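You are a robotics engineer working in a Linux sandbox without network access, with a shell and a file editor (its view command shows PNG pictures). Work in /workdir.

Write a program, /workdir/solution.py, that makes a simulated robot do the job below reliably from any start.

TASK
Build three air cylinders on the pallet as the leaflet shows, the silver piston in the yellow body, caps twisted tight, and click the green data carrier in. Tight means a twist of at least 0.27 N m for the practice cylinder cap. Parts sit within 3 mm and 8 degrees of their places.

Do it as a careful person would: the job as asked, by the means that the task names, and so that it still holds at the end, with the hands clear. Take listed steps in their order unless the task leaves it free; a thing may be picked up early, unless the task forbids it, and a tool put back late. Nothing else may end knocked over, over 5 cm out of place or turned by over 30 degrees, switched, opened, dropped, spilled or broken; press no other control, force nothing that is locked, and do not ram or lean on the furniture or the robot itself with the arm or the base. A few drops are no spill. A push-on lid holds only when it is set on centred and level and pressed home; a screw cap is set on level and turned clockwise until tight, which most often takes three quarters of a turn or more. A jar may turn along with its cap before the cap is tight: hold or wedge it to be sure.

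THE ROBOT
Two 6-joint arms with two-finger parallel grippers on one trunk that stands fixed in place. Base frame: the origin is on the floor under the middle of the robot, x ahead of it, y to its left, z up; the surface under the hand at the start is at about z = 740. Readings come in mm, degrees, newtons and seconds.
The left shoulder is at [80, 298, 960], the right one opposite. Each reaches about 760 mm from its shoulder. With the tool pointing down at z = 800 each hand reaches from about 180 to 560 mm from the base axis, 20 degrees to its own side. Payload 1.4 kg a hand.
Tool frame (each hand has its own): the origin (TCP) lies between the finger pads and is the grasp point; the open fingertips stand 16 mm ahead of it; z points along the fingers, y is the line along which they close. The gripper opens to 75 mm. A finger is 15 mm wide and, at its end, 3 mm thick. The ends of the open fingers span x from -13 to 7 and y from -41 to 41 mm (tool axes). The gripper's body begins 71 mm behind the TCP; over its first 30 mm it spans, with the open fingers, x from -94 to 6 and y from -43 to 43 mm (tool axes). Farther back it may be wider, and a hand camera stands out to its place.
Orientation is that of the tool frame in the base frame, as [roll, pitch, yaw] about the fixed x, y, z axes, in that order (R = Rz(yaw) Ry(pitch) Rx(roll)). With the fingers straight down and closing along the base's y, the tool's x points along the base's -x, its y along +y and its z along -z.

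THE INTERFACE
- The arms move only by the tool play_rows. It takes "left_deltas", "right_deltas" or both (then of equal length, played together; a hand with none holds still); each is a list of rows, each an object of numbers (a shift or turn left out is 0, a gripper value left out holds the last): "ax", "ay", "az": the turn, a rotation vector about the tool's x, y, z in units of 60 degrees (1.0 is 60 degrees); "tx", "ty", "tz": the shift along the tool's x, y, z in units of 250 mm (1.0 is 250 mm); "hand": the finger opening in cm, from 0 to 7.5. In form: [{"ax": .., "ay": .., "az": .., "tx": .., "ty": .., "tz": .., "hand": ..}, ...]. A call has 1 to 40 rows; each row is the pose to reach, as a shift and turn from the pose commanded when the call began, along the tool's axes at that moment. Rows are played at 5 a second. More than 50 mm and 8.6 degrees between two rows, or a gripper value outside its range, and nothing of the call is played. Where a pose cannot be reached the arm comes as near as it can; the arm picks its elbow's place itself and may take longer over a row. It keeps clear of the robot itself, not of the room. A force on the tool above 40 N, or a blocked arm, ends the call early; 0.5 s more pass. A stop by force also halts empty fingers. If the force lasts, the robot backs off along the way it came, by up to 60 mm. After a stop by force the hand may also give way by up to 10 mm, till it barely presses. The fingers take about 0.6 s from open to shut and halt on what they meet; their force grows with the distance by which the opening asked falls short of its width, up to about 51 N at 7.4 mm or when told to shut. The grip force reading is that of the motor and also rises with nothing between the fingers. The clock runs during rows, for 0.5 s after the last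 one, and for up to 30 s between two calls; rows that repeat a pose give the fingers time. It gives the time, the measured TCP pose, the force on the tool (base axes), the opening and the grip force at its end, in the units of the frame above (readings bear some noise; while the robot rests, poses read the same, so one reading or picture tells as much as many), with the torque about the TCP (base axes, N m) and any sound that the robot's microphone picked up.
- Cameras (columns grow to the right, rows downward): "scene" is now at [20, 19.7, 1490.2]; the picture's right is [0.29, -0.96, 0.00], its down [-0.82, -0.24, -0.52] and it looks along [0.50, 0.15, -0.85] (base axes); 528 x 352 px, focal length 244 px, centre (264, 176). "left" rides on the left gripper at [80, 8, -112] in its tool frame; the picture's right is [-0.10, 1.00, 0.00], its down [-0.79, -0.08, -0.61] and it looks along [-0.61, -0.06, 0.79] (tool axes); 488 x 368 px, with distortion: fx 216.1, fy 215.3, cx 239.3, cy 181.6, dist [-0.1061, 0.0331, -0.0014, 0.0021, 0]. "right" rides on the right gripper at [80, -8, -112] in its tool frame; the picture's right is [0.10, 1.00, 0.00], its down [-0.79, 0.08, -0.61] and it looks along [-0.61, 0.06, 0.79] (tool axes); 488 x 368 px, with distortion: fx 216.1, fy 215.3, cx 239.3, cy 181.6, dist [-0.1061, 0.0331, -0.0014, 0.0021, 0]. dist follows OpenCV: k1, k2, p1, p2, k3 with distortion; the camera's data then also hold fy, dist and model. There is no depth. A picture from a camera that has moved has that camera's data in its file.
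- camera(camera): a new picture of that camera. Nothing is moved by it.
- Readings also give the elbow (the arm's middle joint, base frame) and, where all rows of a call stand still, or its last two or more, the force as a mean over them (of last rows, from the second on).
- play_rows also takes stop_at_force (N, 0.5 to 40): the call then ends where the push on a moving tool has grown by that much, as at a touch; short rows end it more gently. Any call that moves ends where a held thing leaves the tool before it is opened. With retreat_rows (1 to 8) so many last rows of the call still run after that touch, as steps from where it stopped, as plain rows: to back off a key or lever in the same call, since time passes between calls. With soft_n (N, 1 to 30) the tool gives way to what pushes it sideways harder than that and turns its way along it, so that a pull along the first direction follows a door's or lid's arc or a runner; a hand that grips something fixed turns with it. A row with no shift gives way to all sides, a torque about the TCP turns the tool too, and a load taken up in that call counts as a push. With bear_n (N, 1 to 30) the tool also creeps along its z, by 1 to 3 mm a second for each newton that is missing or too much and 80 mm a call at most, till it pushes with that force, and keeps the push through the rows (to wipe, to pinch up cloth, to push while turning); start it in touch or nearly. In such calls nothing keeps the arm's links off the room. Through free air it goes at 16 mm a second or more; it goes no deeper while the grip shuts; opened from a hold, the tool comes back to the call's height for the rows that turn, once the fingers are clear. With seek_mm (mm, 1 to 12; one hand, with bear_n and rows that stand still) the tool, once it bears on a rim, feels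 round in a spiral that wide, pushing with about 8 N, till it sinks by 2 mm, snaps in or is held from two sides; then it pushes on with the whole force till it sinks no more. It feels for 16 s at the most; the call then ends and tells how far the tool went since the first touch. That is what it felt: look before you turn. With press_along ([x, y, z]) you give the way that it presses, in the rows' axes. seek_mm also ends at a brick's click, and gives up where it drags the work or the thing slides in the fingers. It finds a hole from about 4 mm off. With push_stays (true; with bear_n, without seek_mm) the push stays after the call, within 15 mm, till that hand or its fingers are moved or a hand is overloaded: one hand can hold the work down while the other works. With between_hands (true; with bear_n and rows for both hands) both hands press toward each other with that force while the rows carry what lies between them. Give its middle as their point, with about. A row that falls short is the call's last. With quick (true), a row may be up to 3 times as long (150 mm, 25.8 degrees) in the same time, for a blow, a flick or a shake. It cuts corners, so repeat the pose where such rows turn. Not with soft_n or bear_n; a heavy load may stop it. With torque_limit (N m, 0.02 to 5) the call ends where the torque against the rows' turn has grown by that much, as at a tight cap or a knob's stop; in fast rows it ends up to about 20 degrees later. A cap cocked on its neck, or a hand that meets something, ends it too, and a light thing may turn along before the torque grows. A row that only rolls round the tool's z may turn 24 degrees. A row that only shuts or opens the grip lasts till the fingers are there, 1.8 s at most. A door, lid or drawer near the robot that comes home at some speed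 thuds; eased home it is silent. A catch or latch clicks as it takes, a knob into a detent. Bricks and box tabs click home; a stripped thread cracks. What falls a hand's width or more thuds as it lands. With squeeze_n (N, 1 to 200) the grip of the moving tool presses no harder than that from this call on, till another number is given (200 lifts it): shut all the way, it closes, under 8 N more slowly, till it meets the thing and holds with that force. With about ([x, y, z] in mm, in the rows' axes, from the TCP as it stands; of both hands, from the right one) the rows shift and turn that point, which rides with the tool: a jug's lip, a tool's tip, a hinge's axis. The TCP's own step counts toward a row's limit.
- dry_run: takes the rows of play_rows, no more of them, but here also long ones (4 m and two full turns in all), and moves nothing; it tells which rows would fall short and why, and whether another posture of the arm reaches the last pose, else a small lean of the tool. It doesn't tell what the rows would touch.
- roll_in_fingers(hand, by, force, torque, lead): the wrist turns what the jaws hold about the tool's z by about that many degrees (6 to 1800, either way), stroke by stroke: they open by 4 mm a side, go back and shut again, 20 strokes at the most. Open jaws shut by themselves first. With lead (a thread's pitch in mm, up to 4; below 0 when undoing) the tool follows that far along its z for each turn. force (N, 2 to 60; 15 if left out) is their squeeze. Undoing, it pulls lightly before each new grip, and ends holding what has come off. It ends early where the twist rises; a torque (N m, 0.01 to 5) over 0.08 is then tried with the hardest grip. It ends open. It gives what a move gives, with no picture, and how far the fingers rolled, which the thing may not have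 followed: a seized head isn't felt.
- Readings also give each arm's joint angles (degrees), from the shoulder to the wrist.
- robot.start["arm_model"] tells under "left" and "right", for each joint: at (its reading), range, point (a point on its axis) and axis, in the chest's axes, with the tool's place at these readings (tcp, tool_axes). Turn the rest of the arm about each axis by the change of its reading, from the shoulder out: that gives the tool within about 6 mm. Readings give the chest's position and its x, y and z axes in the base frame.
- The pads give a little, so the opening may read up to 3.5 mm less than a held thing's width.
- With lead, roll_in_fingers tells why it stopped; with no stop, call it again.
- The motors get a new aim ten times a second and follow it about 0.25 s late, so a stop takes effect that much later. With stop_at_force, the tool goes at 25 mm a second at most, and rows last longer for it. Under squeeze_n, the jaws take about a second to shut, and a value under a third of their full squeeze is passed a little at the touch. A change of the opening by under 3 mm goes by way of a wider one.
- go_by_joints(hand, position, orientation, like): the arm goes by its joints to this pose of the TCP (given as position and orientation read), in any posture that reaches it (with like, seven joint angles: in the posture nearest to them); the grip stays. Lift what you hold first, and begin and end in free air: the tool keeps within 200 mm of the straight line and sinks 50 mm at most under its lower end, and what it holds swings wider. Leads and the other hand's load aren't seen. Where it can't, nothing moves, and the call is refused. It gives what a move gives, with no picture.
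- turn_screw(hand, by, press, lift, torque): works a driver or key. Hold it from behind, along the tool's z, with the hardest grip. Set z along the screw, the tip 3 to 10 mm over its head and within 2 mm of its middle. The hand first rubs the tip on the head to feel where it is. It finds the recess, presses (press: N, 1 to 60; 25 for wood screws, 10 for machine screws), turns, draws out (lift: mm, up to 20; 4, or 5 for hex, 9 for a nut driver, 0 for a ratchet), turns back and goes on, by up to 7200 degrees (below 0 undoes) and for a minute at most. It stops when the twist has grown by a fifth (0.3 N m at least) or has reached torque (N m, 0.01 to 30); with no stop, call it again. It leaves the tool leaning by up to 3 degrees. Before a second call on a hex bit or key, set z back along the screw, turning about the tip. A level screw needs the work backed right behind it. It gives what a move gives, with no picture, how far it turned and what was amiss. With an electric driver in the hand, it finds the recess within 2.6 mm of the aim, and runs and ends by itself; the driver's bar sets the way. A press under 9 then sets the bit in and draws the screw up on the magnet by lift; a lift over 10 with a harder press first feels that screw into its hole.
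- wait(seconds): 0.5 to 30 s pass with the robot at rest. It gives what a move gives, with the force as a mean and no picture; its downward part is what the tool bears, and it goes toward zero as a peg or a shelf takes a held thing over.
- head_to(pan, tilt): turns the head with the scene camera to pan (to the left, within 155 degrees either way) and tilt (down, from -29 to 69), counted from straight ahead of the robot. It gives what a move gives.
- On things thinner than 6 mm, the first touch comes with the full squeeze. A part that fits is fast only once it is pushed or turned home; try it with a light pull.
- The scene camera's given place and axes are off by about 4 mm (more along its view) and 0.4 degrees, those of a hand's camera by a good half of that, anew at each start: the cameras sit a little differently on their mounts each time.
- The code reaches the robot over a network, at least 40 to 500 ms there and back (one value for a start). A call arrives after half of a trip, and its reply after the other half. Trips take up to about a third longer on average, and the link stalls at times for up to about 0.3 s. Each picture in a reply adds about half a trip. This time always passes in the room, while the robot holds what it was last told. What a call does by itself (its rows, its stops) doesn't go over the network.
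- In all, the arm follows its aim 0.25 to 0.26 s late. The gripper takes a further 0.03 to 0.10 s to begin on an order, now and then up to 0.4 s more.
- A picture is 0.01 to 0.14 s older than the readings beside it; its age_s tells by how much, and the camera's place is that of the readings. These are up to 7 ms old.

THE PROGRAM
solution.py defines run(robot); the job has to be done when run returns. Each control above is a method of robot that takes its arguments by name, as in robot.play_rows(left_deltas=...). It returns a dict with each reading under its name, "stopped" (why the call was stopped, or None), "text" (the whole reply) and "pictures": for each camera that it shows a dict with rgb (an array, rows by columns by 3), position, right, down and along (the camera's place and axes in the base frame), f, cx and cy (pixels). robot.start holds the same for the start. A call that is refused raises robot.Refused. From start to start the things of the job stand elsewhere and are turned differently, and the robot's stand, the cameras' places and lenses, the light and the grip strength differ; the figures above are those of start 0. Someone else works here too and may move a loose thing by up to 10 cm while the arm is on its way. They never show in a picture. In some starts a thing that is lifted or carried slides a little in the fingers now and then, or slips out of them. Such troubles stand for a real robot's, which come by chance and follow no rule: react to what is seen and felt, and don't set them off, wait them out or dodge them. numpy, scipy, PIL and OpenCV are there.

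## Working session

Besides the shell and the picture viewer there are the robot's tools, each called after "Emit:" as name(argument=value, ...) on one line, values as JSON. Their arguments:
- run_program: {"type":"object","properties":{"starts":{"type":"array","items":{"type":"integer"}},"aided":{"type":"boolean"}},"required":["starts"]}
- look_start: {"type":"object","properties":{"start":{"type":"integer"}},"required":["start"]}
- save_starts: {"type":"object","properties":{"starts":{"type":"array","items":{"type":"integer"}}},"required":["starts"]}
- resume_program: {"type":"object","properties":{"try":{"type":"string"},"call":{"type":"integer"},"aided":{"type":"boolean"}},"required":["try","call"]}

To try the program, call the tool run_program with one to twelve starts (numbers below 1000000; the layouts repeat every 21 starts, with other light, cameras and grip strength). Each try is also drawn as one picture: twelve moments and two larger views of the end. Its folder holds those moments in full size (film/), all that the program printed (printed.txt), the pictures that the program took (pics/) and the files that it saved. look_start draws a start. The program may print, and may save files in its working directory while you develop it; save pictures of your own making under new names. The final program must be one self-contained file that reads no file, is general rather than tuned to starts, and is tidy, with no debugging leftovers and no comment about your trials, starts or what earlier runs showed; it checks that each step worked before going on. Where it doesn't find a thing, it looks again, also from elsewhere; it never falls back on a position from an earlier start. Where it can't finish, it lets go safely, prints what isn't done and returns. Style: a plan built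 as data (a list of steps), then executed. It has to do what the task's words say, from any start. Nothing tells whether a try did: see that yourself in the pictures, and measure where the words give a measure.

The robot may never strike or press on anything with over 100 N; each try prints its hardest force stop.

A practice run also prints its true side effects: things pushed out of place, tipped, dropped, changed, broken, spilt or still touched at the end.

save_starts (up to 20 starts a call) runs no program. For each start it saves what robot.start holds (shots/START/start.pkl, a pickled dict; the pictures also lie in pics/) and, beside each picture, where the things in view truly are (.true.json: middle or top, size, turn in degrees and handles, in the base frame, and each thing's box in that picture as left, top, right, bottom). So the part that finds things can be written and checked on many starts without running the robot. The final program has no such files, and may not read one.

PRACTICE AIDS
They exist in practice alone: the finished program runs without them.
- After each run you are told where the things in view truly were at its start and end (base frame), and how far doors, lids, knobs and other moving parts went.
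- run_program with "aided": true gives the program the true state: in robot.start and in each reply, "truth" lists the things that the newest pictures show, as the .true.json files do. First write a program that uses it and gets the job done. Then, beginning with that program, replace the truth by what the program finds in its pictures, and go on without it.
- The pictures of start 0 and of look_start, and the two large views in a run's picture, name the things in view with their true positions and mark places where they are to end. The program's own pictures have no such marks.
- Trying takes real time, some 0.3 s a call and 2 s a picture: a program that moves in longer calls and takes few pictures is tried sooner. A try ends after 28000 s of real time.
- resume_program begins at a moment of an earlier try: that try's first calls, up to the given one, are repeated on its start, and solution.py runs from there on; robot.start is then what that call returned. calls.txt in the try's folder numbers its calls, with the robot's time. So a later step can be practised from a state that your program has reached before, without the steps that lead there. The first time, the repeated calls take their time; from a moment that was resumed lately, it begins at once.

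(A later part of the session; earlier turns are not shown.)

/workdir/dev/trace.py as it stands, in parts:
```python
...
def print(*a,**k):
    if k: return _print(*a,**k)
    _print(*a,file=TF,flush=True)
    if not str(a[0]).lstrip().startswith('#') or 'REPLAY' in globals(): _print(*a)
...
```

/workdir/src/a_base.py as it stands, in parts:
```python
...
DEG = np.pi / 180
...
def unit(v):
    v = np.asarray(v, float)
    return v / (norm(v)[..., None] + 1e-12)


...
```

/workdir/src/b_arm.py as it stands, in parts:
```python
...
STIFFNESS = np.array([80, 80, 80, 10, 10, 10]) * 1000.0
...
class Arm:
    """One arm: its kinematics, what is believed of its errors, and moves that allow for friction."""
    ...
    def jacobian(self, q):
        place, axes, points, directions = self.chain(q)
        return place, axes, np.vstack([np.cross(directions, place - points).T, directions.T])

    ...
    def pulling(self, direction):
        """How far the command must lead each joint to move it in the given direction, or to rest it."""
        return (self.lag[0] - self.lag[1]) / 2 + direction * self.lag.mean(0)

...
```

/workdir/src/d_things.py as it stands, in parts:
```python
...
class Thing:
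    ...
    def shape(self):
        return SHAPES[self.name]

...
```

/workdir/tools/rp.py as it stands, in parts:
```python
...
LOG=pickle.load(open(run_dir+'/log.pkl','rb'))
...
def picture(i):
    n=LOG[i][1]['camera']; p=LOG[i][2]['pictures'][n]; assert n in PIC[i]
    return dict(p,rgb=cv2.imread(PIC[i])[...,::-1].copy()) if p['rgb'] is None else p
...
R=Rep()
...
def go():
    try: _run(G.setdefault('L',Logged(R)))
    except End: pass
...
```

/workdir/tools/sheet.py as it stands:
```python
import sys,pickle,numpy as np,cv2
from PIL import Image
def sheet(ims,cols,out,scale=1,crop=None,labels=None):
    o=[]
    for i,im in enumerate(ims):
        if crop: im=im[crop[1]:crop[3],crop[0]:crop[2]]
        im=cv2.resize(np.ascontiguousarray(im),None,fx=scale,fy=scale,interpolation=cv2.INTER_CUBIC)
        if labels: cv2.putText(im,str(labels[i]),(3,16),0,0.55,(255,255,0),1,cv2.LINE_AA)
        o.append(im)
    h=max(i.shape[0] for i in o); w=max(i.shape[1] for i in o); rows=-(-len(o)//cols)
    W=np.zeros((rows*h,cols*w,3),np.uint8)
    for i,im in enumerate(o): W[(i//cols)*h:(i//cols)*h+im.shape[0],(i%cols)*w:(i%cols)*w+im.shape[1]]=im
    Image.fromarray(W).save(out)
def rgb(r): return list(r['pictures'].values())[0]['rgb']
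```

```bash
cd /workdir; cat src/e_find.py; cat tmp/p1.py; cat tools/rp.py; sed -n 100,135p runs/033_start81/calls.txt | cut -c1-150
```

```text
# ---------------------------------------------------------------- finding things

AREA = (270, 780), (-520, 740)
# Hue, its spread and the least saturation of the coloured parts.
HUES = {"red body": (0, 20, 0.42), "yellow body": (47, 22, 0.42), "carrier": (135, 40, 0.27), "cap": (213, 25, 0.42)}
LYING = [np.array([np.cos(yaw), np.sin(yaw), 0]) for yaw in np.arange(0, 360, 15) * DEG]


def outline(view, thing, points=None):
    """A mask of the pixels that a thing, or a convex set of its points, covers."""
    place, axes, _ = view.relative(thing)
    points = (thing.shape.hull if points is None else points) @ axes.T + place
    points = (points[:, None] + (points - points[:, None]) * np.linspace(0, 0.5, 6)[:, None, None, None]).reshape(-1, 3)
    points = points[(points[:, 2] > 10) & (norm(points[:, :2]) < 2 * points[:, 2])]
    mask = np.zeros(view.hidden.shape, np.uint8)
    if len(points):
        cv2.fillConvexPoly(mask, cv2.convexHull(np.int32(view.pixels(points) * 16)), 1, shift=4)
    return mask


def widened(mask, pixels):
    return cv2.dilate(mask, cv2.getStructuringElement(cv2.MORPH_ELLIPSE, (2 * pixels + 1,) * 2))


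def from_above(view, height, step, covered):
    """A grid of places on a level plane over the table, their pixels, and which of them show."""
    grid = np.stack(np.meshgrid(*(np.arange(*span, step) for span in AREA), [TABLE + height], indexing="ij"), -1)[:, :, 0]
    pixels = view.project(grid)
    return grid, pixels, sample(view.hidden + covered, pixels) < 0.1


def likely_poses(view, shape, covered, count=6, step=3.0):
    """Places and axes at which the level edges of a big thing agree best with the picture."""
    grid, pixels, shows = from_above(view, shape.lip, step, covered)
    image = cv2.GaussianBlur(sample(view.image, pixels), (0, 0), 0.8)
    slope = (np.gradient(image, axis=0) + 1j * np.gradient(image, axis=1)) * shows[..., None]
    fields = slope.mean(2) / (abs(slope.mean(2)) + 0.01), (slope ** 2).mean(2) / ((abs(slope) ** 2).mean(2) + 1e-4)
    size = 256, 512
    spectra = [np.fft.fft2(cv2.GaussianBlur(f.real, (0, 0), 0.7) + 1j * cv2.GaussianBlur(f.imag, (0, 0), 0.7), size)
               for f in fields]
    edges = shape.edges(1e4 * UP)
    edges = edges[abs(edges.points[:, 2] - shape.lip) < 3]
    signed, peaks = edges.colours.any(1), []
    for yaw in np.arange(0, 360, 3) * DEG:
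        points, normals = ((v[:, 0] + 1j * v[:, 1]) * np.exp(1j * yaw) for v in (edges.points, edges.sides))
        total = 0
        for spectrum, weights in zip(spectra, (normals * signed, normals ** 2 * ~signed)):
            pattern = np.zeros(size, complex)
            np.add.at(pattern, (np.rint(points.real / step).astype(int), np.rint(points.imag / step).astype(int)), weights)
            total = total + spectrum * np.fft.fft2(pattern).conj()
        merit = np.fft.ifft2(total).real[:grid.shape[0], :grid.shape[1]]
        peaks.append((merit.max(), grid.reshape(-1, 3)[merit.argmax()] - shape.lip * UP, yaw))
    poses = []
    for _, place, yaw in sorted(peaks, key=lambda peak: -peak[0]):
        if all(norm(place - other) > 15 or abs(wrap(yaw - turn)) > 10 * DEG for other, turn in poses):
            poses.append((place, yaw))
    return [(place, rot(UP * yaw)) for place, yaw in poses[:count]]


def facing_caps(view, shape, place, axes):
    """A board's axes or their reverse, whichever has more caps on the pegs; caps look like pockets from above."""
    def caps_on(frame):
        flanges = np.array([np.r_[peg, PEG_TOP + 8] for peg in getattr(shape, "pegs", ())]).reshape(-1, 3) + [0, 13, 0]
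        return len(flanges) and (sample(view.image, view.project(flanges @ frame.T + place)) @ BLUE > 0.3).sum()
    return max(axes, axes @ rot(UP * np.pi), key=caps_on)


class Spotter:
    """Looks for parts in those pixels of a picture that nothing else accounts for."""
    STEP = 1.5

    def __init__(self, view, covered, busy):
        self.grid, self.pixels, self.shows = from_above(view, 12, self.STEP, covered)
        self.shows &= norm(self.grid - view.pose()[0]) < 430
        self.hue, self.saturation, self.value = np.moveaxis(cv2.cvtColor(view.image, cv2.COLOR_RGB2HSV), -1, 0)
        light = np.log(view.image.mean(2) + 0.03)
        self.detail = sample(cv2.GaussianBlur(abs(light - cv2.GaussianBlur(light, (0, 0), 2)), (0, 0), 1), self.pixels)
        self.plain = self.shows & ~self.under(busy)
        self.grey = ~self.under(widened(np.uint8((self.saturation > 0.45) & (self.value > 0.2) | (view.hidden > 0)), 4))
        self.pale = self.grey & ~self.under(widened(np.uint8(light < -1.1), 4))
        light, weight = sample(light, self.pixels), np.float32(self.plain)
        around = cv2.GaussianBlur(light * weight, (0, 0), 25) / (cv2.GaussianBlur(weight, (0, 0), 25) + 1e-4)
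        self.light = light - (cv2.medianBlur(np.uint8(np.clip(np.where(self.plain, light, around) * 150 + 160, 0, 255)), 41) - 160.0) / 150

    def under(self, mask):
        return sample(mask, self.pixels) > 0

    def account_for(self, mask):
        free = ~self.under(mask)
        self.shows, self.plain, self.grey = self.shows & free, self.plain & free, self.grey & free

    def mean(self, values, radius, where):
        disc = cv2.getStructuringElement(cv2.MORPH_ELLIPSE, (2 * int(radius / self.STEP) + 1,) * 2).astype(np.float32)
        total, count = (cv2.filter2D(np.float32(v), -1, disc / disc.sum()) for v in (values * where, where))
        return total / (count + 0.15) * (count > 0.5)

    def merit(self, name):
        """A map that passes 1 where such a part may be."""
        if name in HUES:
            middle, spread, least = HUES[name]
            coloured = (abs((self.hue - middle + 180) % 360 - 180) < spread) & (self.saturation > least) & (self.value > 0.2)
            return self.mean(self.under(np.uint8(coloured)), SHAPES[name].radius, self.shows) / 0.35
        if name == "black piston":
            return self.mean(np.maximum(-self.light, 0), 11, self.plain) / 0.55
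        if name == "white body":
            return self.mean(np.minimum(self.detail, 0.07) * self.grey, 24, self.shows) / 0.031
        detail, where = np.minimum(self.detail, 0.09), self.plain & self.pale
        return (self.mean(detail, 11, where) - 0.5 * self.mean(detail, 24, where)) / 0.023

    def spots(self, name):
        """The pixels at which such a part may be, with their merits and how shiny they are."""
        merit, where = cv2.GaussianBlur(self.merit(name), (0, 0), 1.5), self.plain & self.pale
        shine = self.mean(self.light, 11, where) / self.mean(self.detail, 11, where).clip(0.01) + 2.4
        while merit.max() > 1:
            at = np.unravel_index(merit.argmax(), merit.shape)
            if self.shows[at]:
                yield self.pixels[at], merit[at], shine[at]
            merit[norm(self.grid - self.grid[at]) < 2 * SHAPES[name].radius + 8] = 0


def in_bore(view, host, name):
    """Whether the colours in a body's bore are those of a piston's rod, or of a spring beside the rod."""
    def colour(points):
        return sample(view.image, view.pixels(np.array(points) @ axes.T + place)).mean(0)

    place, axes, _ = view.relative(host)
    near = 4.5 * unit(-place @ axes * [1, 1, 0])
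    rod, beside = (colour([near + z * UP + y * np.cross(UP, unit(near)) for z in (25, 26.5, 28) for y in across])
                   / colour(ring(26.5 * UP, 13, 24, 1, GREY).points).max() for across in ((-2, 0, 2), (-8, 8)))
    if name == "spring":
        return beside[2] > (0.44 if host.name == "white body" else 0.15)
    return rod[0] < 0.17 if name == "black piston" else rod[2] > 0.1


def coil_merits(view, middle):
    """How well the wires in the picture agree with a spring that stands, or lies in each of the ways LYING."""
    light = np.log(view.image.mean(2) + 0.03)
    down, right = np.gradient(light - cv2.GaussianBlur(light, (0, 0), 2.5))
    size = np.hypot(right, down) + 1e-6
    grain = cv2.GaussianBlur(np.stack([(right ** 2 - down ** 2) / size, 2 * right * down / size, size], -1), (0, 0), 1.2)
    eye, sight, _ = view.pose()
    coils = Edges.join([ring(z * UP, 9.2, 20, 1, EITHER) for z in np.linspace(-9, 9, 7)])
    shifts = np.mgrid[-4:5:2, -4:5:2].reshape(2, -1, 1).transpose(1, 2, 0) * view.focal / norm(middle - eye)
    merits = []
    for axis in [UP] + LYING:
        pixels, _, normals = coils.in_picture(view, (middle - eye) @ sight, sight.T @ turn_between(UP, axis))
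        values, (x, y) = sample(grain, pixels + shifts), normals.T
        merits.append(((values[..., 0] * (x * x - y * y) + values[..., 1] * 2 * x * y) / (values[..., 2] + 0.02)).mean(1).max())
    return np.array(merits)
AT=eval(os.environ['AT'])
ims=[];lab=[]
for i in AT:
    while LOG[i][0]!='camera': i-=1
    im=picture(i)['rgb']
    if LOG[i][1]['camera']!='scene': im=im[::-1,::-1]
    ims.append(im); lab.append('%d %s'%(i,LOG[i][1]['camera']))
sheet(ims,3,os.environ.get('OUT','p')+'.png',scale=1,labels=lab)
"""replay: python tools/rp.py RUN [hookfile]; runs src (or the run's own copy) against the log"""
import sys,pickle,glob,os
run_dir=glob.glob('/workdir/runs/%s*'%sys.argv[1])[0]
LOG=pickle.load(open(run_dir+'/log.pkl','rb'))
import cv2
_P=sorted(glob.glob(run_dir+'/pics/*.png'),key=lambda f:int(os.path.basename(f).split('_')[0]))[3:]
PIC=dict(zip([i for i,l in enumerate(LOG) if l[0]=='camera'],_P))
def picture(i):
    n=LOG[i][1]['camera']; p=LOG[i][2]['pictures'][n]; assert n in PIC[i]
    return dict(p,rgb=cv2.imread(PIC[i])[...,::-1].copy()) if p['rgb'] is None else p
own=run_dir+'/solution.py'
src=open(own).read() if os.path.exists(own) and not os.environ.get('NEW') else ''.join(open(f).read() for f in sorted(glob.glob('/workdir/src/*.py')))+open('/workdir/dev/trace.py').read()
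os.chdir('/workdir/tmp'); REPLAY=1
exec(compile(src,'solution.py','exec'))
sys.path.insert(0,'/workdir/tools')
from sheet import sheet
class End(BaseException): pass
class Rep:
    class Refused(Exception): pass
    def __init__(s): s.start=LOG[0][2]; s.i=0; s.stop=len(LOG)-1
    def __getattr__(s,name):
        def call(**kw):
            s.i+=1
            if s.i>s.stop or LOG[s.i][0]!=name: print('replay ends at',s.i); raise End()
            r=LOG[s.i][2]
            if isinstance(r,tuple): raise s.Refused(r[1])
            return dict(r,pictures={kw['camera']:picture(s.i)}) if name=='camera' else r
        return call
R=Rep()
def overlay(view,things,others=(),k=3):
    im=cv2.resize(view.rgb,None,fx=k,fy=k,interpolation=cv2.INTER_CUBIC)
    for t in things:
        p,a,_=view.relative(t)
        if p[2]<20: continue
        e=visible_edges(view,t,p,a,others)
        if len(e.points)==0: continue
        for u in e.in_picture(view,p,a)[0]:
            if sample(view.hidden,u[None])[0]<.1: cv2.circle(im,tuple(int(v) for v in (u+.5)*k),1,(255,0,255),-1)
    return im[::-1,::-1]
def go():
    try: _run(G.setdefault('L',Logged(R)))
    except End: pass
if len(sys.argv)>2: exec(open('/workdir/'+sys.argv[2]).read())
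else: go()
100 153.0 s play_rows
101 154.9 s play_rows
102 158.6 s play_rows
103 159.6 s go_by_joints
104 163.6 s play_rows
105 164.5 s go_by_joints
106 165.6 s play_rows
107 165.9 s camera
108 169.8 s play_rows
109 171.1 s play_rows
110 172.0 s go_by_joints
111 173.2 s play_rows
112 173.4 s camera
113 175.9 s play_rows
114 178.1 s play_rows
115 179.0 s go_by_joints
116 180.1 s play_rows
117 180.4 s camera
118 185.0 s play_rows
119 186.0 s go_by_joints
120 189.4 s play_rows
121 190.3 s go_by_joints
122 191.5 s play_rows
123 191.8 s camera
124 196.3 s play_rows
125 197.3 s go_by_joints
126 201.4 s play_rows
127 202.4 s go_by_joints
128 203.5 s play_rows
129 203.7 s camera
130 207.1 s play_rows
131 208.0 s go_by_joints
132 209.2 s play_rows
133 209.4 s camera
134 213.3 s play_rows
135 214.2 s go_by_joints
```

```bash
cd /workdir; export OPENBLAS_NUM_THREADS=1; AT="[6,95,107,112,117,123]" OUT=p python tools/rp.py 033_start81 tmp/p1.py
```

```text
(no output)
```

View /workdir/tmp/p.png

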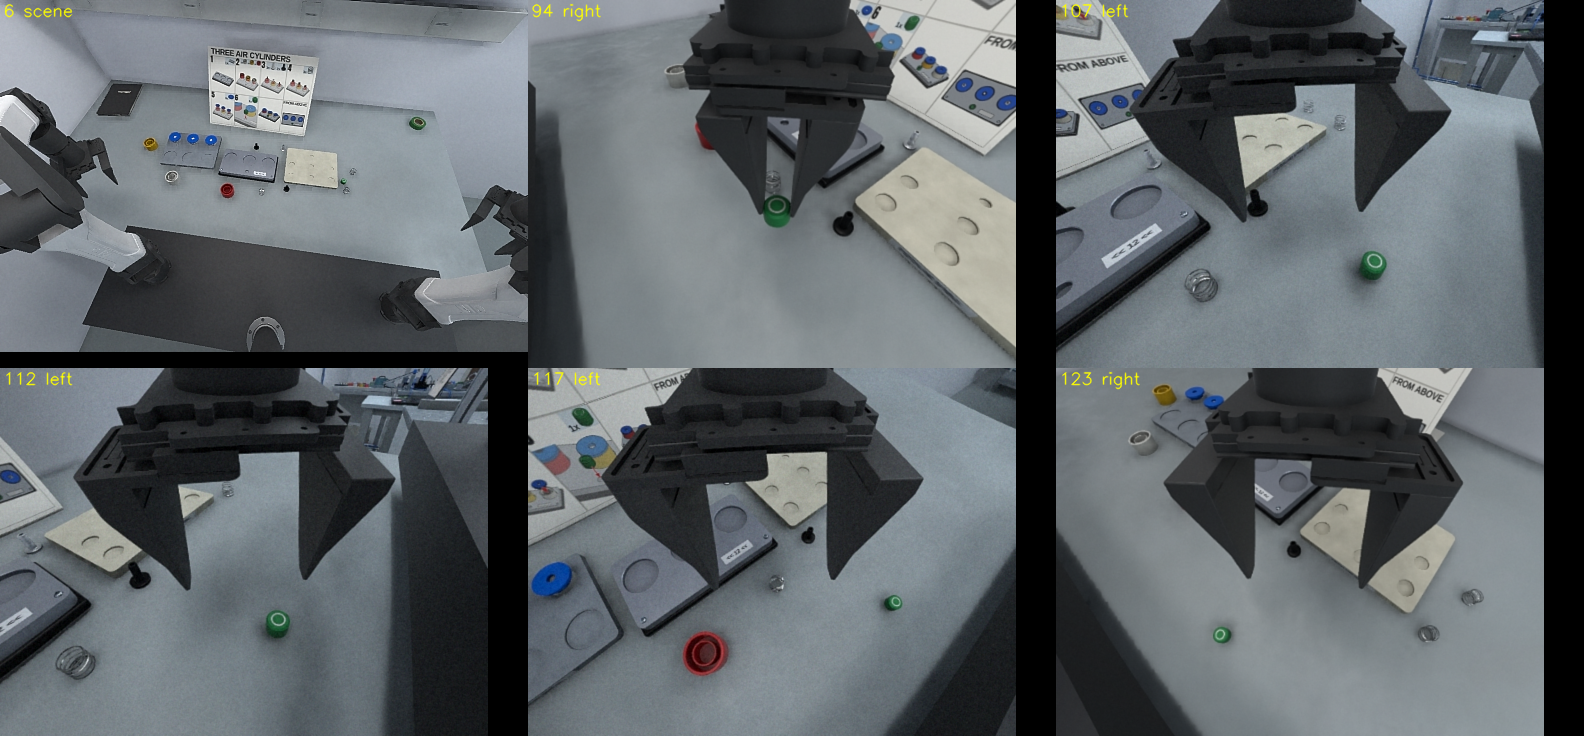

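```bash
cd /workdir; cat > tmp/tk.py <<'E'
def ray(i,u,v,flip=True):
    p=picture(i); h,w=p['rgb'].shape[:2]
    if LOG[i][1]['camera']!='scene': u,v=w-1-u,h-1-v
    K=np.array([[p['f'],0,p['cx']],[0,p.get('fy',p['f']),p['cy']],[0,0,1]])
    x,y=cv2.undistortPoints(np.array([[[u,v]]],float),K,np.array(p.get('dist',[0]*5),float))[0,0]
    return np.array(p['position']),unit(x*np.array(p['right'])+y*np.array(p['down'])+np.array(p['along']))
for z in (860,880,900,920):
    for i,u,v in ((6,137,226),(6,439,271),(6,84,323),(112,407,52)):
        e,r=ray(i,u,v); print(z,i,e+r*(z-e[2])/r[2],end=' | ')
    print()
e1,r1=ray(6,439,271); e2,r2=ray(112,407,52)
t=np.linalg.lstsq(np.array([r1,-r2]).T,e2-e1,rcond=None)[0]; print(e1+r1*t[0],e2+r2*t[1])
for i,u,v in ((112,394,230),(112,408,360),(117,1015-528,570-368),(117,885-528,730-368),(123,10,170),(123,140,365)):
    e,r=ray(i,u,v); print(i,e,e+r*(740-e[2])/r[2])
E
OPENBLAS_NUM_THREADS=1 python tools/rp.py 033_start81 tmp/tk.py; cat src/d_things.py; sed -n 1,40p runs/033_start80/calls.txt >/dev/null; cat tmp/h6.py
```

```text
860 6 [164.6 398.6 860. ] | 860 6 [ 160.9 -431.3  860. ] | 860 6 [-74.7 423.7 860. ] | 860 112 [ 186.6 -391.2  860. ] | # ---------------------------------------------------------------- the things

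@dataclass
class Plate:
    """A flat carrier with round pockets (x, y, radius) and pegs (x, y); its origin lies on the table."""
    half: tuple
    top: float
    pockets: list
    lip: float
    colour: np.ndarray = field(default_factory=lambda: EITHER)
    base: tuple = None
    label: tuple = None
    pegs: tuple = ()

    def edges(self, eye):
        parts = [ring(np.array([x, y, self.lip]), r, int(10 + 1.1 * r), 1, GREY) for x, y, r in self.pockets]
        for out in np.array([(1.0, 0, 0), (-1, 0, 0), (0, 1, 0), (0, -1, 0)]):
            def side(half, height, toward, colour):
                middle, run = out * (*half, 0) + height * UP, np.cross(UP, out) * (half[0] - 11, half[1] - 11, 0)
                return stroke(middle - run, middle + run, int(norm(run) / 4), toward, colour)
            facing = eye @ out > abs(out[:2]) @ self.half + 15
            parts.append(side(self.half, self.top, -out, GREY if facing else self.colour))
            if facing and self.base:
                parts += [side(self.base, 4.2, -UP, GREY)]
        if self.label:
            x0, x1, y0, y1 = self.label
            corners = np.array([(x0, y0, self.top), (x1, y0, self.top), (x1, y1, self.top), (x0, y1, self.top)])
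            for a, b in zip(corners, np.roll(corners, -1, 0)):
                gap = 1.5 * unit(b - a)
                parts.append(stroke(a + gap, b - gap, int(norm(b - a) / 4) + 1, np.cross(UP, b - a), GREY))
        return Edges.join(parts)

    def gap(self, points):
        """About how far points lie outside the shape."""
        z = points[..., 2]
        gaps = [np.maximum((abs(points[..., :2]) - self.half).max(-1), z - self.top)]
        return np.min(gaps + [np.maximum(norm(points[..., :2] - peg) - PEG_RADIUS, z - PEG_TOP) for peg in self.pegs], axis=0)

    @property
    def hull(self):
        return np.array([np.r_[np.multiply(half, (x, y)), z] for x in (-1, 1) for y in (-1, 1)
                         for half, z in ((self.base or self.half, 0), (self.half, self.top))])


@dataclass
class Leaflet:
    """A folded card that stands on its foot line and leans back toward its y axis."""
    half: float = 210.0
    back: float = 134.0
    depth: float = 195.0
    top: float = 265.0
    lip: float = 0.0

    def edges(self, eye):
        corners = np.array([(-self.half, 0, 0), (self.half, 0, 0), (self.half, self.back, self.top), (-self.half, self.back, self.top)])
        return Edges.join([stroke(a, b, 50, corners.mean(0) - (a + b) / 2, GREY)
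                           for a, b in zip(corners, np.roll(corners, -1, 0))])

    def gap(self, points):
        x, y, z = np.moveaxis(points, -1, 0)
        face = (z * self.back - y * self.top) / np.hypot(self.back, self.top)
        return np.max([abs(x) - self.half, face, y - self.depth, z - self.top], axis=0)

    @property
    def hull(self):
        return np.array([(x, y, z) for x in (-self.half, self.half) for y, z in ((0, 0), (self.depth, 0), (self.back, self.top))])


@dataclass
class Round:
    """A part about its z axis. It fills tubes (inner radius, outer radius, foot, top); it shows the outlines of
    drums (radius, foot, top, colour) and marks (radius, height, outward, colour). The fingers take it where it
    is width across, with their tips at the height hold."""
    tubes: list
    drums: list
    marks: list
    width: float
    hold: float

    def edges(self, eye):
        parts = [ring(z * UP, r, int(12 + 1.3 * r), outward, colour) for r, z, outward, colour in self.marks]
        toward = unit(eye * [1, 1, 0])
        for r, foot, top, colour in self.drums:
            for z, sign in ((top, -1), (foot, 1))[:1 if foot is None else 2]:
                rim = ring(z * UP, r, int(14 + 1.5 * r), -1, colour)
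                parts.append(rim[(eye[2] - z) * sign * ((rim.points - eye) * rim.sides).sum(1) > 0])
            foot = top / 2 if foot is None else foot
            near = r / max(norm(eye[:2]), r + 1)
            if top - foot > 6 and norm(eye[:2]) > 0.3 * abs(eye[2] - top) + r:
                for sign in (1, -1):
                    out = toward * near + sign * np.cross(UP, toward) * np.sqrt(1 - near ** 2)
                    parts.append(stroke(r * out + (foot + 1) * UP, r * out + (top - 1) * UP, int((top - foot) / 3), -out, colour))
        edges = Edges.join(parts)
        rays = edges.points[:, None] + unit(eye - edges.points)[:, None] * np.arange(2.0, 60, 1.5)[:, None]
        return edges[(self.gap(rays) > -0.6).all(1)]

    def gap(self, points):
        r, z = norm(points[..., :2]), points[..., 2]
        return np.min([np.max([(inner or -99) - r, r - outer, foot - z, z - top], axis=0)
                       for inner, outer, foot, top in self.tubes], axis=0)

    @property
    def radius(self):
        return max(tube[1] for tube in self.tubes)

    @property
    def slim(self):
        return self.radius < 12

    @property
    def top(self):
        return max(tube[3] for tube in self.tubes)

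    @property
    def hull(self):
        return np.vstack([ring(z * UP, outer, 12, 1, GREY).points for _, outer, *heights in self.tubes for z in heights])


class Fingers:
    """The outline of a hand's fingers, which shows how its camera sits."""

    def __init__(self, arm):
        self.holder, self.shape = arm, self

    def local_pose(self):
        return np.zeros(3), np.eye(3), np.zeros((6, len(self.holder.belief.mean)))

    def edges(self, eye):
        lines = [((-7.4, 0, 13), (-41.1, 0, -37), 14, (-1, 0, 0.6)), ((7, 2.7, 12), (8, 3.7, 2), 4, (0, 1, 0)),
                 ((9, 4.2, -10), (10, 13.05, -36), 10, (0, 1, 0)), ((10, 16, -42), (11, 20.7, -58), 8, (0, 1, 0)),
                 ((4.5, 0.5, 17.6), (4.5, 2.5, 17.6), 2, (0.3, 0, 1))]
        gap = np.array([0, self.holder.width / 2, 0])
        return Edges.join([stroke((a + gap) * flip, (b + gap) * flip, count, side * flip, GREY)
                           for a, b, count, side in lines for flip in np.array([(1, 1, 1), (1, -1, 1)])])


class Thing:
    """A thing and its believed pose: in the base frame, or in that of the tool that holds it."""

    def __init__(self, belief, name):
        self.belief, self.name = belief, name
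        self.holder, self.seat, self.axes, self.known = None, None, np.eye(3), False
        self.sightings, self.shine, self.coils, self.handled = 0.0, 0.0, 0.0, False
        belief.put(self, np.zeros(6), np.zeros(6))

    @property
    def shape(self):
        return SHAPES[self.name]

    def put(self, place, axes, sigma):
        self.axes, self.known = axes, True
        self.belief.put(self, np.r_[place, 0, 0, 0], sigma)

    def local_pose(self):
        values = self.belief[self]
        return values[:3].copy(), rot(values[3:]) @ self.axes, self.belief.slopes({self: np.eye(6)})

    def pose(self, with_slopes=False):
        if self.holder is None and not with_slopes:
            values = self.belief[self]
            return values[:3].copy(), rot(values[3:]) @ self.axes
        place, axes, slopes = self.local_pose()
        if self.holder:
            origin, frame, tool_slopes = self.holder.true_pose(with_slopes=True)
            slopes = turned(frame, slopes) + carried(tool_slopes, frame @ place)
            place, axes = origin + frame @ place, frame @ axes
        return (place, axes, slopes) if with_slopes else (place, axes)

    def hand_to(self, holder):
        """From now on the thing rides with this arm's tool, or stays in the room if that is None."""
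        place, axes, slopes = self.pose(with_slopes=True)
        if holder:
            origin, frame, tool_slopes = holder.true_pose(with_slopes=True)
            slopes = turned(frame.T, slopes - carried(tool_slopes, place - origin))
            place, axes = (place - origin) @ frame, frame.T @ axes
        if self.holder:
            self.holder.held = None
        if holder:
            holder.held, self.seat, self.handled = self, None, True
        self.holder, self.axes = holder, axes
        self.belief.derive(self, np.r_[place, 0, 0, 0], slopes)

    @property
    def sure(self):
        return self.handled or self.sightings > 1.2 or not isinstance(self.shape, Round)

    def middle(self):
        place, axes = self.pose()
        return place + axes[:, 2] * self.shape.top / 2

    def gap(self, points):
        place, axes = self.pose()
        return self.shape.gap((points - place) @ axes)


def body(colour, bore):
    return Round([(20, 24, 0, 30), (bore, 14.3, 0, 27), (0, 24, 0, 4)], [(23.8, 0.9, 29.65, colour)],
                 [(20.35, 29.65, 1, GREY), (14.3, 26.35, -1, GREY), (bore + 0.1, 26.2, 1, GREY)], 47, 14)


def piston(colour, radius, foot, marks):
    return Round([(0, radius, 0, 4), (0, 4.5, 4, 27)], [(radius, foot, 4.3, colour), (4.4, None, 26.5, colour)], marks, 8.3, 15)


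def cylinder(colour):
    """A body with its cap on."""
    return Round([(0, 24, 0, 35)], [(23.8, 0.9, 29.65, colour), (23.55, 30.8, 34.5, BLUE)], [(5.5, 34.7, 1, EITHER)], 47, 20)


RED, YELLOW, BLUE, GREEN, BLACK = np.array([(1, -0.5, -0.5), (0.5, 0.5, -1), (-0.7, -0.2, 0.9), (-0.6, 1, -0.4), (-1, 0, 0)])
PEG_RADIUS, PEG_TOP = 14.0, 26.0
SHAPES = {
    "leaflet": Leaflet(),
    "pallet": Plate((105.3, 55.25), 28.1, [(x, 14, 25.07) for x in (-74.1, 0, 74.1)] + [(0, -38, 6.44)], 27.1,
                    base=(108.55, 59.05), label=(27.05, 73.3, -46.8, -33.05)),
    "piston board": Plate((100.1, 80.1), 14, [(x, y, r) for x in (-76, 0, 76) for y, r in ((-50, 12.6), (0, 11.3))]
                          + [(0, 50, 6.7)], 13.5, GREY),
    "shell board": Plate((110, 80.1), 14, [(x, -42.2, 25.5) for x in (-76, 0, 76)], 13.35, pegs=[(x, 42) for x in (-76, 0, 76)]),
    "red body": body(RED, 12), "yellow body": body(YELLOW, 11), "white body": body(EITHER, 12),
    "red cylinder": cylinder(RED), "yellow cylinder": cylinder(YELLOW), "white cylinder": cylinder(EITHER),
    "black piston": piston(BLACK, 11, 0.3, []), "silver piston": piston(EITHER, 9.9, 4.3, [(2.35, 27.5, 1, GREY)]),
    "spring": Round([(0, 10, 0, 20)], [(9.6, 0.1, 20.1, EITHER)], [], 19, 11),
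    "cap": Round([(5.5, 24, 8, 12), (15, 19.5, 0, 8)], [(23.55, 7.8, 11.5, BLUE)], [(5.5, 11.7, 1, EITHER)], 47, 5),
    "carrier": Round([(0, 9.5, 5.5, 20), (0, 6, 0, 5.5)], [(9.5, 5, 18.9, GREEN - 0.6 * GREY)],
                     [(6.3, 19.8, -1, GREY), (4.4, 19.8, 1, GREY)], 19, 12),
}


def visible_edges(view, thing, place, axes, others):
    """The thing's edges that nothing hides from the camera."""
    edges = thing.shape.edges(-place @ axes)
    if isinstance(thing, Fingers):
        return edges
    eye, sight, _ = view.pose()
    points = (edges.points @ axes.T + place) @ sight.T + eye
    rays = points[:, None] + unit(eye - points)[:, None] * np.r_[3:30:3.0, 30:130:6.0][:, None]
    clear = np.ones(len(points), bool)
    for other in others:
        if other is not thing and other.known and other.sure:
            clear &= (other.gap(rays) > (1.5 if isinstance(other.shape, Round) else 0.0)).all(1)
    return edges[clear]


def match(view, thing, others=()):
    """The best fit of a thing to the picture near where it is believed; None if too little shows."""
    place, axes, slopes = view.relative(thing)
    if place[2] < 20:
        return None
    spread = view.belief.spread(slopes)
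    edges = visible_edges(view, thing, place, axes, others)
    if len(edges.points) < 12:
        return None
    fits = [refine(view, edges, place, axes, spread, twist) for twist in scatter(view, edges, place, axes, spread, 4)]
    best = max(fits, key=lambda fit: fit.evidence)
    edges = visible_edges(view, thing, place + best.twist[:3], rot(best.twist[3:]) @ axes, others)
    if len(edges.points) < 12:
        return None
    best = refine(view, edges, place, axes, spread, best.twist, (2.5, 2))
    return best if best.count >= 12 else None


def adopt(view, thing, fit):
    """Takes a fit into the belief."""
    belief, (place, axes, slopes) = view.belief, view.relative(thing)
    before, soften = belief.mean.copy(), np.linalg.inv(np.eye(6) + fit.information * FIT_DOUBT ** 2)
    information, pull = soften @ fit.information, soften @ fit.pull
    for _ in range(3 if norm(fit.twist[3:]) > DEG else 1):
        now, turn, slopes = view.relative(thing)
        linear = np.r_[now - place, turn_of(turn @ axes.T)] - slopes @ (belief.mean - before)
        blend = belief.cov @ slopes.T @ np.linalg.inv(np.eye(6) + information @ belief.spread(slopes))
        belief.mean = before + blend @ (pull - information @ linear)
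    belief.cov -= blend @ information @ slopes @ belief.cov
    belief.cov = (belief.cov + belief.cov.T) / 2


A,B=eval(os.environ['AT'])
S={};ims=[];lab=[]
def hv(h,p,w):
    S['w']=h.world; S['p']=p
    if R.i>=A: print('hover',p.name,p.middle(),W_(w),file=sys.stderr)
wrapm(Hands,'hover',hv)
_call=Arm.call
def call(a,control,**k):
    r=_call(a,control,**k)
    if R.i>=A and 'w' in S:
        pl,ax=a.true_pose(); pts=hand_points(a.width)[0]@ax.T+pl
        gaps={t.name:round(float(t.gap(pts).min())) for t in S['w'].things if not t.holder and t.gap(pts).min()<20}
        print(R.i,a.name[0],len(k.get(a.name+'_deltas',[])),'tip',a.at(TIP),'q',a.q/DEG,'F',r[a.name+'_contact_force'],'w',a.width,gaps,r['stopped'] or '',file=sys.stderr)
    return r
Arm.call=call
def tk(r,w,v,p,*k):
    if R.i>=A:
        print(R.i,'track',p.name,r,fit_(),true_of(p) if hasattr(p.shape,'hold') else '',file=sys.stderr)
        im=np.pad(overlay(v,w.things,w.things,3),((200,200),(200,200),(0,0)))
        c=v.pixels(v.relative(p)[0][None])[0]; x,y=np.clip([int((488-c[0])*3),int((368-c[1])*3)],0,[1464,1104])+200
        ims.append(im[y-200:y+160,x-180:x+180]); lab.append('%d'%R.i)
wrapm(World,'track',after=tk); wrapm(World,'track_held',after=tk)
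R.stop=B
import io,contextlib
with contextlib.redirect_stdout(io.StringIO()): go()
if ims: sheet(ims[:12],4,'t%s.png'%run_dir[-2:],labels=lab)Traceback (most recent call last):
  File "/workdir/tools/rp.py", line 43, in <module>
    if len(sys.argv)>2: exec(open('/workdir/'+sys.argv[2]).read())
                        ~~~~^^^^^^^^^^^^^^^^^^^^^^^^^^^^^^^^^^^^^^
  File "<string>", line 10, in <module>
  File "solution.py", line 2161, in print
IndexError: tuple index out of range
```

```bash
cd /workdir; sed -i "s/    print()/    print('')/" tmp/tk.py; OPENBLAS_NUM_THREADS=1 python tools/rp.py 033_start81 tmp/tk.py; AT=88,116 OPENBLAS_NUM_THREADS=1 python tools/rp.py 033_start80 tmp/h6.py 2>&1 | cut -c1-200; python - <<'E'
import pickle
L=pickle.load(open('/workdir/runs/033_start80/log.pkl','rb'))
print({k:v for k,v in L[115][2].items() if k not in('truth','pictures')})
E
```

```text
860 6 [164.6 398.6 860. ] | 860 6 [ 160.9 -431.3  860. ] | 860 6 [-74.7 423.7 860. ] | 860 112 [ 186.6 -391.2  860. ] | 
880 6 [160.  386.2 880. ] | 880 6 [ 156.4 -417.2  880. ] | 880 6 [-71.6 410.5 880. ] | 880 112 [ 199.5 -250.9  880. ] | 
900 6 [155.4 373.8 900. ] | 900 6 [ 152.  -403.2  900. ] | 900 6 [-68.6 397.3 900. ] | 900 112 [ 212.4 -110.6  900. ] | 
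920 6 [150.9 361.5 920. ] | 920 6 [ 147.5 -389.2  920. ] | 920 6 [-65.6 384.1 920. ] | 920 112 [225.3  29.6 920. ] | 
[ 163.8 -440.5  846.8] [ 181.8 -443.   852.6]
112 [228.8  67.5 925.4] [ 152. -117.  740.]
112 [228.8  67.5 925.4] [136.5  -0.6 740. ]
117 [ 310.2  141.5 1047.7] [ 128.2 -255.1  740. ]
117 [ 310.2  141.5 1047.7] [140.7  93.3 740. ]
123 [ 307.3 -139.2 1044.3] [151.5 348.4 740. ]
123 [ 307.3 -139.2 1044.3] [142.  -84.3 740. ]
88 r 16 tip [456.2  80.5 845.2] q [43.6 60.3 40.1 59.2 90.3  0.8] F [-12.8, -11.4, -2.2] w 18.7 {} 
89 r 0 tip [455.7  80.7 846. ] q [43.7 60.2 40.1 59.3 90.1  0.6] F [-11.4, -11.7, -1.5] w 18.7 {} 
90 r 2 tip [458.7  83.4 819.5] q [43.5 63.8 39.1 57.6 90.2  0.8] F [-10.8, -9.9, -1.5] w 18.7 {} 
91 track carrier None q0.84 n52 s0 [ 0.1 -0.   0.1] true [463.0, 77.0] z[808.0, 828.0] tilt 0 yaw -141.0 est-true [-2.6  8.1 -0.8]
91 track pallet True q0.89 n205 s0 [0.  0.  0.2] 
92 r 5 tip [462.6  87.6 793.2] q [43.7 64.2 44.6 50.3 89.8  0.8] F [-0.2, 0.2, 3.1] w 18.7 {} 
93 track pallet True q0.86 n201 s0 [ 0.1 -0.   0.1] 
94 r 4 tip [465.4  88.6 793.5] q [43.7 64.7 43.8 50.3 89.9  0.8] F [-3.1, -1.8, 2.5] w 18.7 {} 
95 r 5 tip [460.7  86.6 787. ] q [43.7 65.4 43.9 51.  89.4  0.7] F [-6.4, -6.3, 0.8] w 18.7 {'pallet': 17} 
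96 r 3 tip [462.5  87.8 788.2] q [43.6 65.3 43.8 50.6 89.5  0.8] F [1.0, 1.2, 0.6] w 18.7 {'pallet': 19} 
97 r 3 tip [463.   88.  788.1] q [43.6 65.2 44.1 50.2 89.6  0.7] F [7.2, 6.1, 0.0] w 18.7 {'pallet': 18} 
98 r 3 tip [460.4  86.  787. ] q [43.6 65.1 44.3 50.8 89.5  0.7] F [-1.0, -1.5, -0.9] w 18.7 {'pallet': 17} 
99 r 3 tip [462.4  85.7 785.4] q [43.6 65.4 44.2 50.4 90.   0.8] F [1.7, 1.8, -0.7] w 18.7 {'pallet': 15} 
100 r 3 tip [460.8  86.  784.5] q [43.6 65.2 44.8 50.1 89.6  0.7] F [-4.1, -4.5, -0.5] w 18.7 {'pallet': 14} 
101 r 3 tip [461.7  87.9 784.9] q [43.6 65.3 44.6 49.8 89.4  0.7] F [2.9, 3.6, -0.8] w 18.7 {'pallet': 15} 
102 r 3 tip [461.6  86.9 782.8] q [43.6 65.2 45.1 49.5 89.6  0.7] F [7.8, 6.3, 0.1] w 18.7 {'pallet': 13} 
103 r 3 tip [460.3  86.2 781.7] q [43.7 65.4 44.9 49.8 89.5  0.7] F [-3.1, -3.7, 1.0] w 18.7 {'pallet': 11} 
104 r 5 tip [461.5  86.4 783. ] q [43.6 65.2 45.  49.6 89.7  0.8] F [-7.7, -7.3, 0.2] w 18.7 {'pallet': 13} 
105 r 3 tip [461.1  87.  783.2] q [43.6 65.3 44.9 49.7 89.4  0.7] F [-5.4, -5.6, 0.3] w 18.7 {'pallet': 14} 
106 track pallet True q0.90 n190 s0 [-0.   0.1 -0. ] 
107 r 4 tip [463.2  87.6 787.6] q [43.6 65.4 43.5 50.7 90.   0.8] F [2.0, 1.0, 1.4] w 18.7 {'pallet': 17} 
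108 r 3 tip [461.1  86.6 791.5] q [43.6 65.2 42.8 52.  89.8  0.7] F [-5.7, -4.5, 0.2] w 18.7 {} 
109 r 4 tip [461.4  86.9 791. ] q [43.6 65.4 42.6 52.  89.8  0.7] F [-10.4, -9.3, 0.5] w 18.7 {} 
110 r 5 tip [463.3  88.6 792. ] q [43.6 65.3 42.6 51.5 89.8  0.8] F [-5.2, -5.4, 1.5] w 18.7 {} 
111 r 5 tip [461.2  86.7 786.8] q [43.6 65.8 42.7 51.7 89.8  0.8] F [-10.3, -10.1, -0.3] w 18.7 {'pallet': 17} 
{'stopped': None, 'text': '', 'time': 229.1, 'left_position': [225.2, 477.6, 965.0], 'left_orientation': [179.5, 0.6, -140.2], 'left_contact_force': [0.1, 1.6, 0.4], 'left_mean force': [0.82, 0.49, -0.19], 'left_moment': [-0.01, -0.06, 0.04], 'left_gripper_width': 75.0, 'left_gripper_force': 0.1, 'left_joint angles': [-45.7, 2.5, 0.0, 105.3, 71.5, 90.4, -5.9], 'left_elbow': [82.1, 323.0, 1223.9], 'right_position': [459.5, 80.4, 797.5], 'right_orientation': [179.1, 25.9, -137.1], 'right_contact_force': [4.4, 5.0, 9.7], 'right_mean force': [0.83, 1.19, 10.16], 'right_moment': [-0.06, 0.04, 0.06], 'right_gripper_width': 18.3, 'right_gripper_force': 55.0, 'right_joint angles': [43.3, 57.7, 0.0, 61.7, 34.6, 89.3, 0.4], 'right_elbow': [236.9, -133.1, 1101.0], "right joints allow a turn about the tool's z of": [120.0, -120.0], 'the right tool went since the first touch': [0.4, -0.1, -0.8], 'chest position': [-0.1, 0.0, 959.8], 'chest axes': [[1.0, 0.0, 0.0002], [0.0, 1.0, 0.0], [-0.0002, 0.0, 1.0]], 'head pan, tilt': [8.1, 60.0]}
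```

```bash
cd /workdir; cat > tmp/h13.py <<'E'
A,B=eval(os.environ['AT'])
_play=Arm.play
def play(a,aims,*x,**k):
    q0=a.q; r=_play(a,aims,*x,**k)
    if R.i>=A:
        F=np.r_[r.get(a.name+'_mean force',r[a.name+'_contact_force']),1000*np.array(r[a.name+'_moment'])]
        tau=-F@a.jacobian(a.q)[2]/STIFFNESS/DEG
        np.set_printoptions(precision=2)
        print(R.i,a.name[0],'dq',(a.q-q0)/DEG,'aim-q',(a.aim-a.q)/DEG,'tau',tau,'rest',a.pulling(0)[2]/DEG//.01/100,file=sys.stderr)
    return r
Arm.play=play
R.stop=B
import io,contextlib
with contextlib.redirect_stdout(io.StringIO()): go()
E
AT=76,114 OPENBLAS_NUM_THREADS=1 python tools/rp.py 033_start80 tmp/h13.py 2>&1 | cut -c1-200
```

```text
77 r dq [-0.04 -0.55  0.07  0.17  0.    0.02] aim-q [-0.27 -1.99  0.57  0.94  0.88  0.66] tau [-0.22  0.    1.08  7.18  1.07 -0.22] rest -0.3
78 r dq [ 0.02  5.6   2.71 -8.2  -0.02  0.02] aim-q [-0.3   1.14  1.02 -1.38  0.89  0.65] tau [-0.11  0.7   0.2  -1.27  0.84  0.3 ] rest -0.3
80 r dq [ 0.05 -0.09  0.01 -1.57 -0.07  0.05] aim-q [ 0.   -0.12 -0.24  0.81  0.08 -0.03] tau [-0.02 -0.61 -0.84 -2.86  0.28  0.01] rest -0.23
81 r dq [ 0.11  0.52  0.07 -0.17 -0.04 -0.04] aim-q [-0.06  1.45 -0.29  0.12  0.05  0.06] tau [ 0.27  0.58 -0.2  -2.86 -0.87  0.13] rest -0.23
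82 r dq [ 0.1   2.4   0.02 -0.02  0.    0.05] aim-q [-0.05  1.37 -0.24 -0.04  0.01 -0.03] tau [ 0.15 -0.02 -0.86 -5.11 -0.53  0.34] rest -0.23
84 r dq [ 0.02  0.02  0.03 -0.06 -0.03 -0.08] aim-q [-0.07  1.35 -0.27  0.02  0.04  0.05] tau [ 0.02  0.33 -0.6  -4.36  0.3   0.22] rest -0.23
85 r dq [-0.21 -9.07 -5.12 14.12  0.12 -0.01] aim-q [-0.01 -1.73 -1.04  0.95  0.76 -0.65] tau [ 0.14 -1.02 -0.67 -0.02  0.07 -0.11] rest -0.23
87 r dq [-0.14 -3.75 -1.08  4.13 -0.04 -0.03] aim-q [-0.04 -1.54 -0.7   1.03  0.88 -0.6 ] tau [-0.07 -0.97 -0.74 -0.51  0.68 -0.4 ] rest -0.23
88 r dq [ 22.84  42.12 -70.3   27.41  -5.   -14.26] aim-q [-0.03  0.39  1.44 -0.21 -1.18 -0.77] tau [ -0.17  -1.93  -3.17 -23.65   0.2   -0.38] rest -0.18
90 r dq [-0.12  3.59 -1.06 -1.64  0.05  0.17] aim-q [-0.13 -0.43  3.56 -3.06 -1.15  0.54] tau [ -0.1   -1.93  -2.9  -21.33  -0.28   0.12] rest -0.1
92 r dq [ 0.26 -0.43  7.42 -8.04 -0.22  0.2 ] aim-q [-0.44 -2.35  2.94 -2.11 -1.    0.48] tau [-0.14  1.11  0.58  0.19 -0.21  0.36] rest -0.1
94 r dq [ 0.05 -0.03  0.28 -0.3   0.22  0.12] aim-q [ 0.    2.02 -0.31  1.95 -0.27 -0.15] tau [-0.34  0.63 -0.07 -3.77  0.71 -0.16] rest -0.03
95 r dq [-0.    0.62  0.05  0.62 -0.55 -0.09] aim-q [ 0.05  1.61 -0.07  1.64  1.23  0.06] tau [  0.02  -0.63  -1.48 -11.74   0.45   0.05] rest -0.03
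96 r dq [-0.04 -0.05 -0.11 -0.33  0.13  0.05] aim-q [ 0.09 -0.4   0.09  2.09  1.25 -0.09] tau [-0.1   0.48  0.5   2.96  0.68  0.01] rest -0.03
97 r dq [-0.   -0.13  0.31 -0.38  0.1  -0.01] aim-q [ 0.05 -0.32 -0.34  2.61  1.29 -0.03] tau [ 0.19  1.1   1.84 13.45  0.09  0.18] rest -0.03
98 r dq [-0.03 -0.05  0.24  0.51 -0.12 -0.02] aim-q [ 0.08 -0.4  -0.26  1.86  1.5  -0.01] tau [ 0.17 -0.46 -0.44 -1.99 -0.25 -0.06] rest -0.03
99 r dq [ 0.05  0.25 -0.09 -0.35  0.52  0.04] aim-q [ 0.   -0.7   0.06  2.02  1.12 -0.07] tau [-0.08  0.08  0.39  3.77  0.55  0.05] rest -0.03
100 r dq [-0.04 -0.19  0.56 -0.28 -0.42 -0.04] aim-q [ 0.09 -0.26 -0.58  2.36  0.36  0.01] tau [ 0.11 -0.85 -1.25 -8.31  0.24  0.32] rest -0.03
101 r dq [-0.    0.08 -0.2  -0.28 -0.2  -0.  ] aim-q [ 0.05 -0.53  0.17  2.21  1.68 -0.03] tau [-0.23  0.28  0.78  6.65  0.6  -0.17] rest -0.03
102 r dq [ 0.01 -0.02  0.5  -0.38  0.2   0.01] aim-q [ 0.03 -0.43 -0.52  2.74  1.67 -0.05] tau [ 0.31  1.25  2.02 14.4  -0.32  0.19] rest -0.03
103 r dq [ 0.07  0.17 -0.14  0.37 -0.11 -0.02] aim-q [-0.03 -0.62  0.12  1.98  1.9  -0.01] tau [ 0.18 -0.08 -0.63 -5.7  -0.44  0.32] rest -0.03
104 r dq [-0.03 -0.18  0.11 -0.22  0.23  0.06] aim-q [ 0.08  1.25 -0.13  2.31  1.7  -0.1 ] tau [ -0.05  -1.1   -1.97 -14.32   0.72   0.03] rest -0.03
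105 r dq [-0.02  0.04 -0.13  0.08 -0.24 -0.11] aim-q [ 0.07 -0.49  0.1   2.14  0.19  0.08] tau [  0.13  -0.74  -1.4  -10.41  -0.22   0.02] rest -0.03
107 r dq [ 0.07 -0.41 -0.42  0.44  0.54  0.15] aim-q [-0.02  1.35  0.39  2.02  1.56 -0.18] tau [ 0.27  0.83  0.76  3.76 -0.1  -0.1 ] rest -0.03
108 r dq [-0.03 -0.14 -0.68  1.32 -0.22 -0.03] aim-q [ 0.08 -0.32  0.66  1.03  0.16 -0.01] tau [-0.27 -0.61 -1.22 -9.24  0.71 -0.17] rest -0.03
109 r dq [ 0.01  0.17 -0.22  0.05  0.    0.01] aim-q [ 0.04  1.83  0.2   1.37  1.83 -0.04] tau [ -0.2   -1.22  -2.4  -18.44   0.55   0.02] rest -0.03
110 r dq [ 0.05 -0.07  0.02 -0.54  0.03  0.05] aim-q [-0.    2.19 -0.04  2.13  1.81 -0.08] tau [ 0.11 -0.19 -1.04 -9.7  -0.17  0.12] rest -0.03
111 r dq [-0.02  0.5   0.1   0.2  -0.02 -0.01] aim-q [ 0.07  1.91 -0.12  2.02  1.84 -0.02] tau [  0.07  -1.65  -2.71 -19.53  -0.36   0.11] rest -0.03
```

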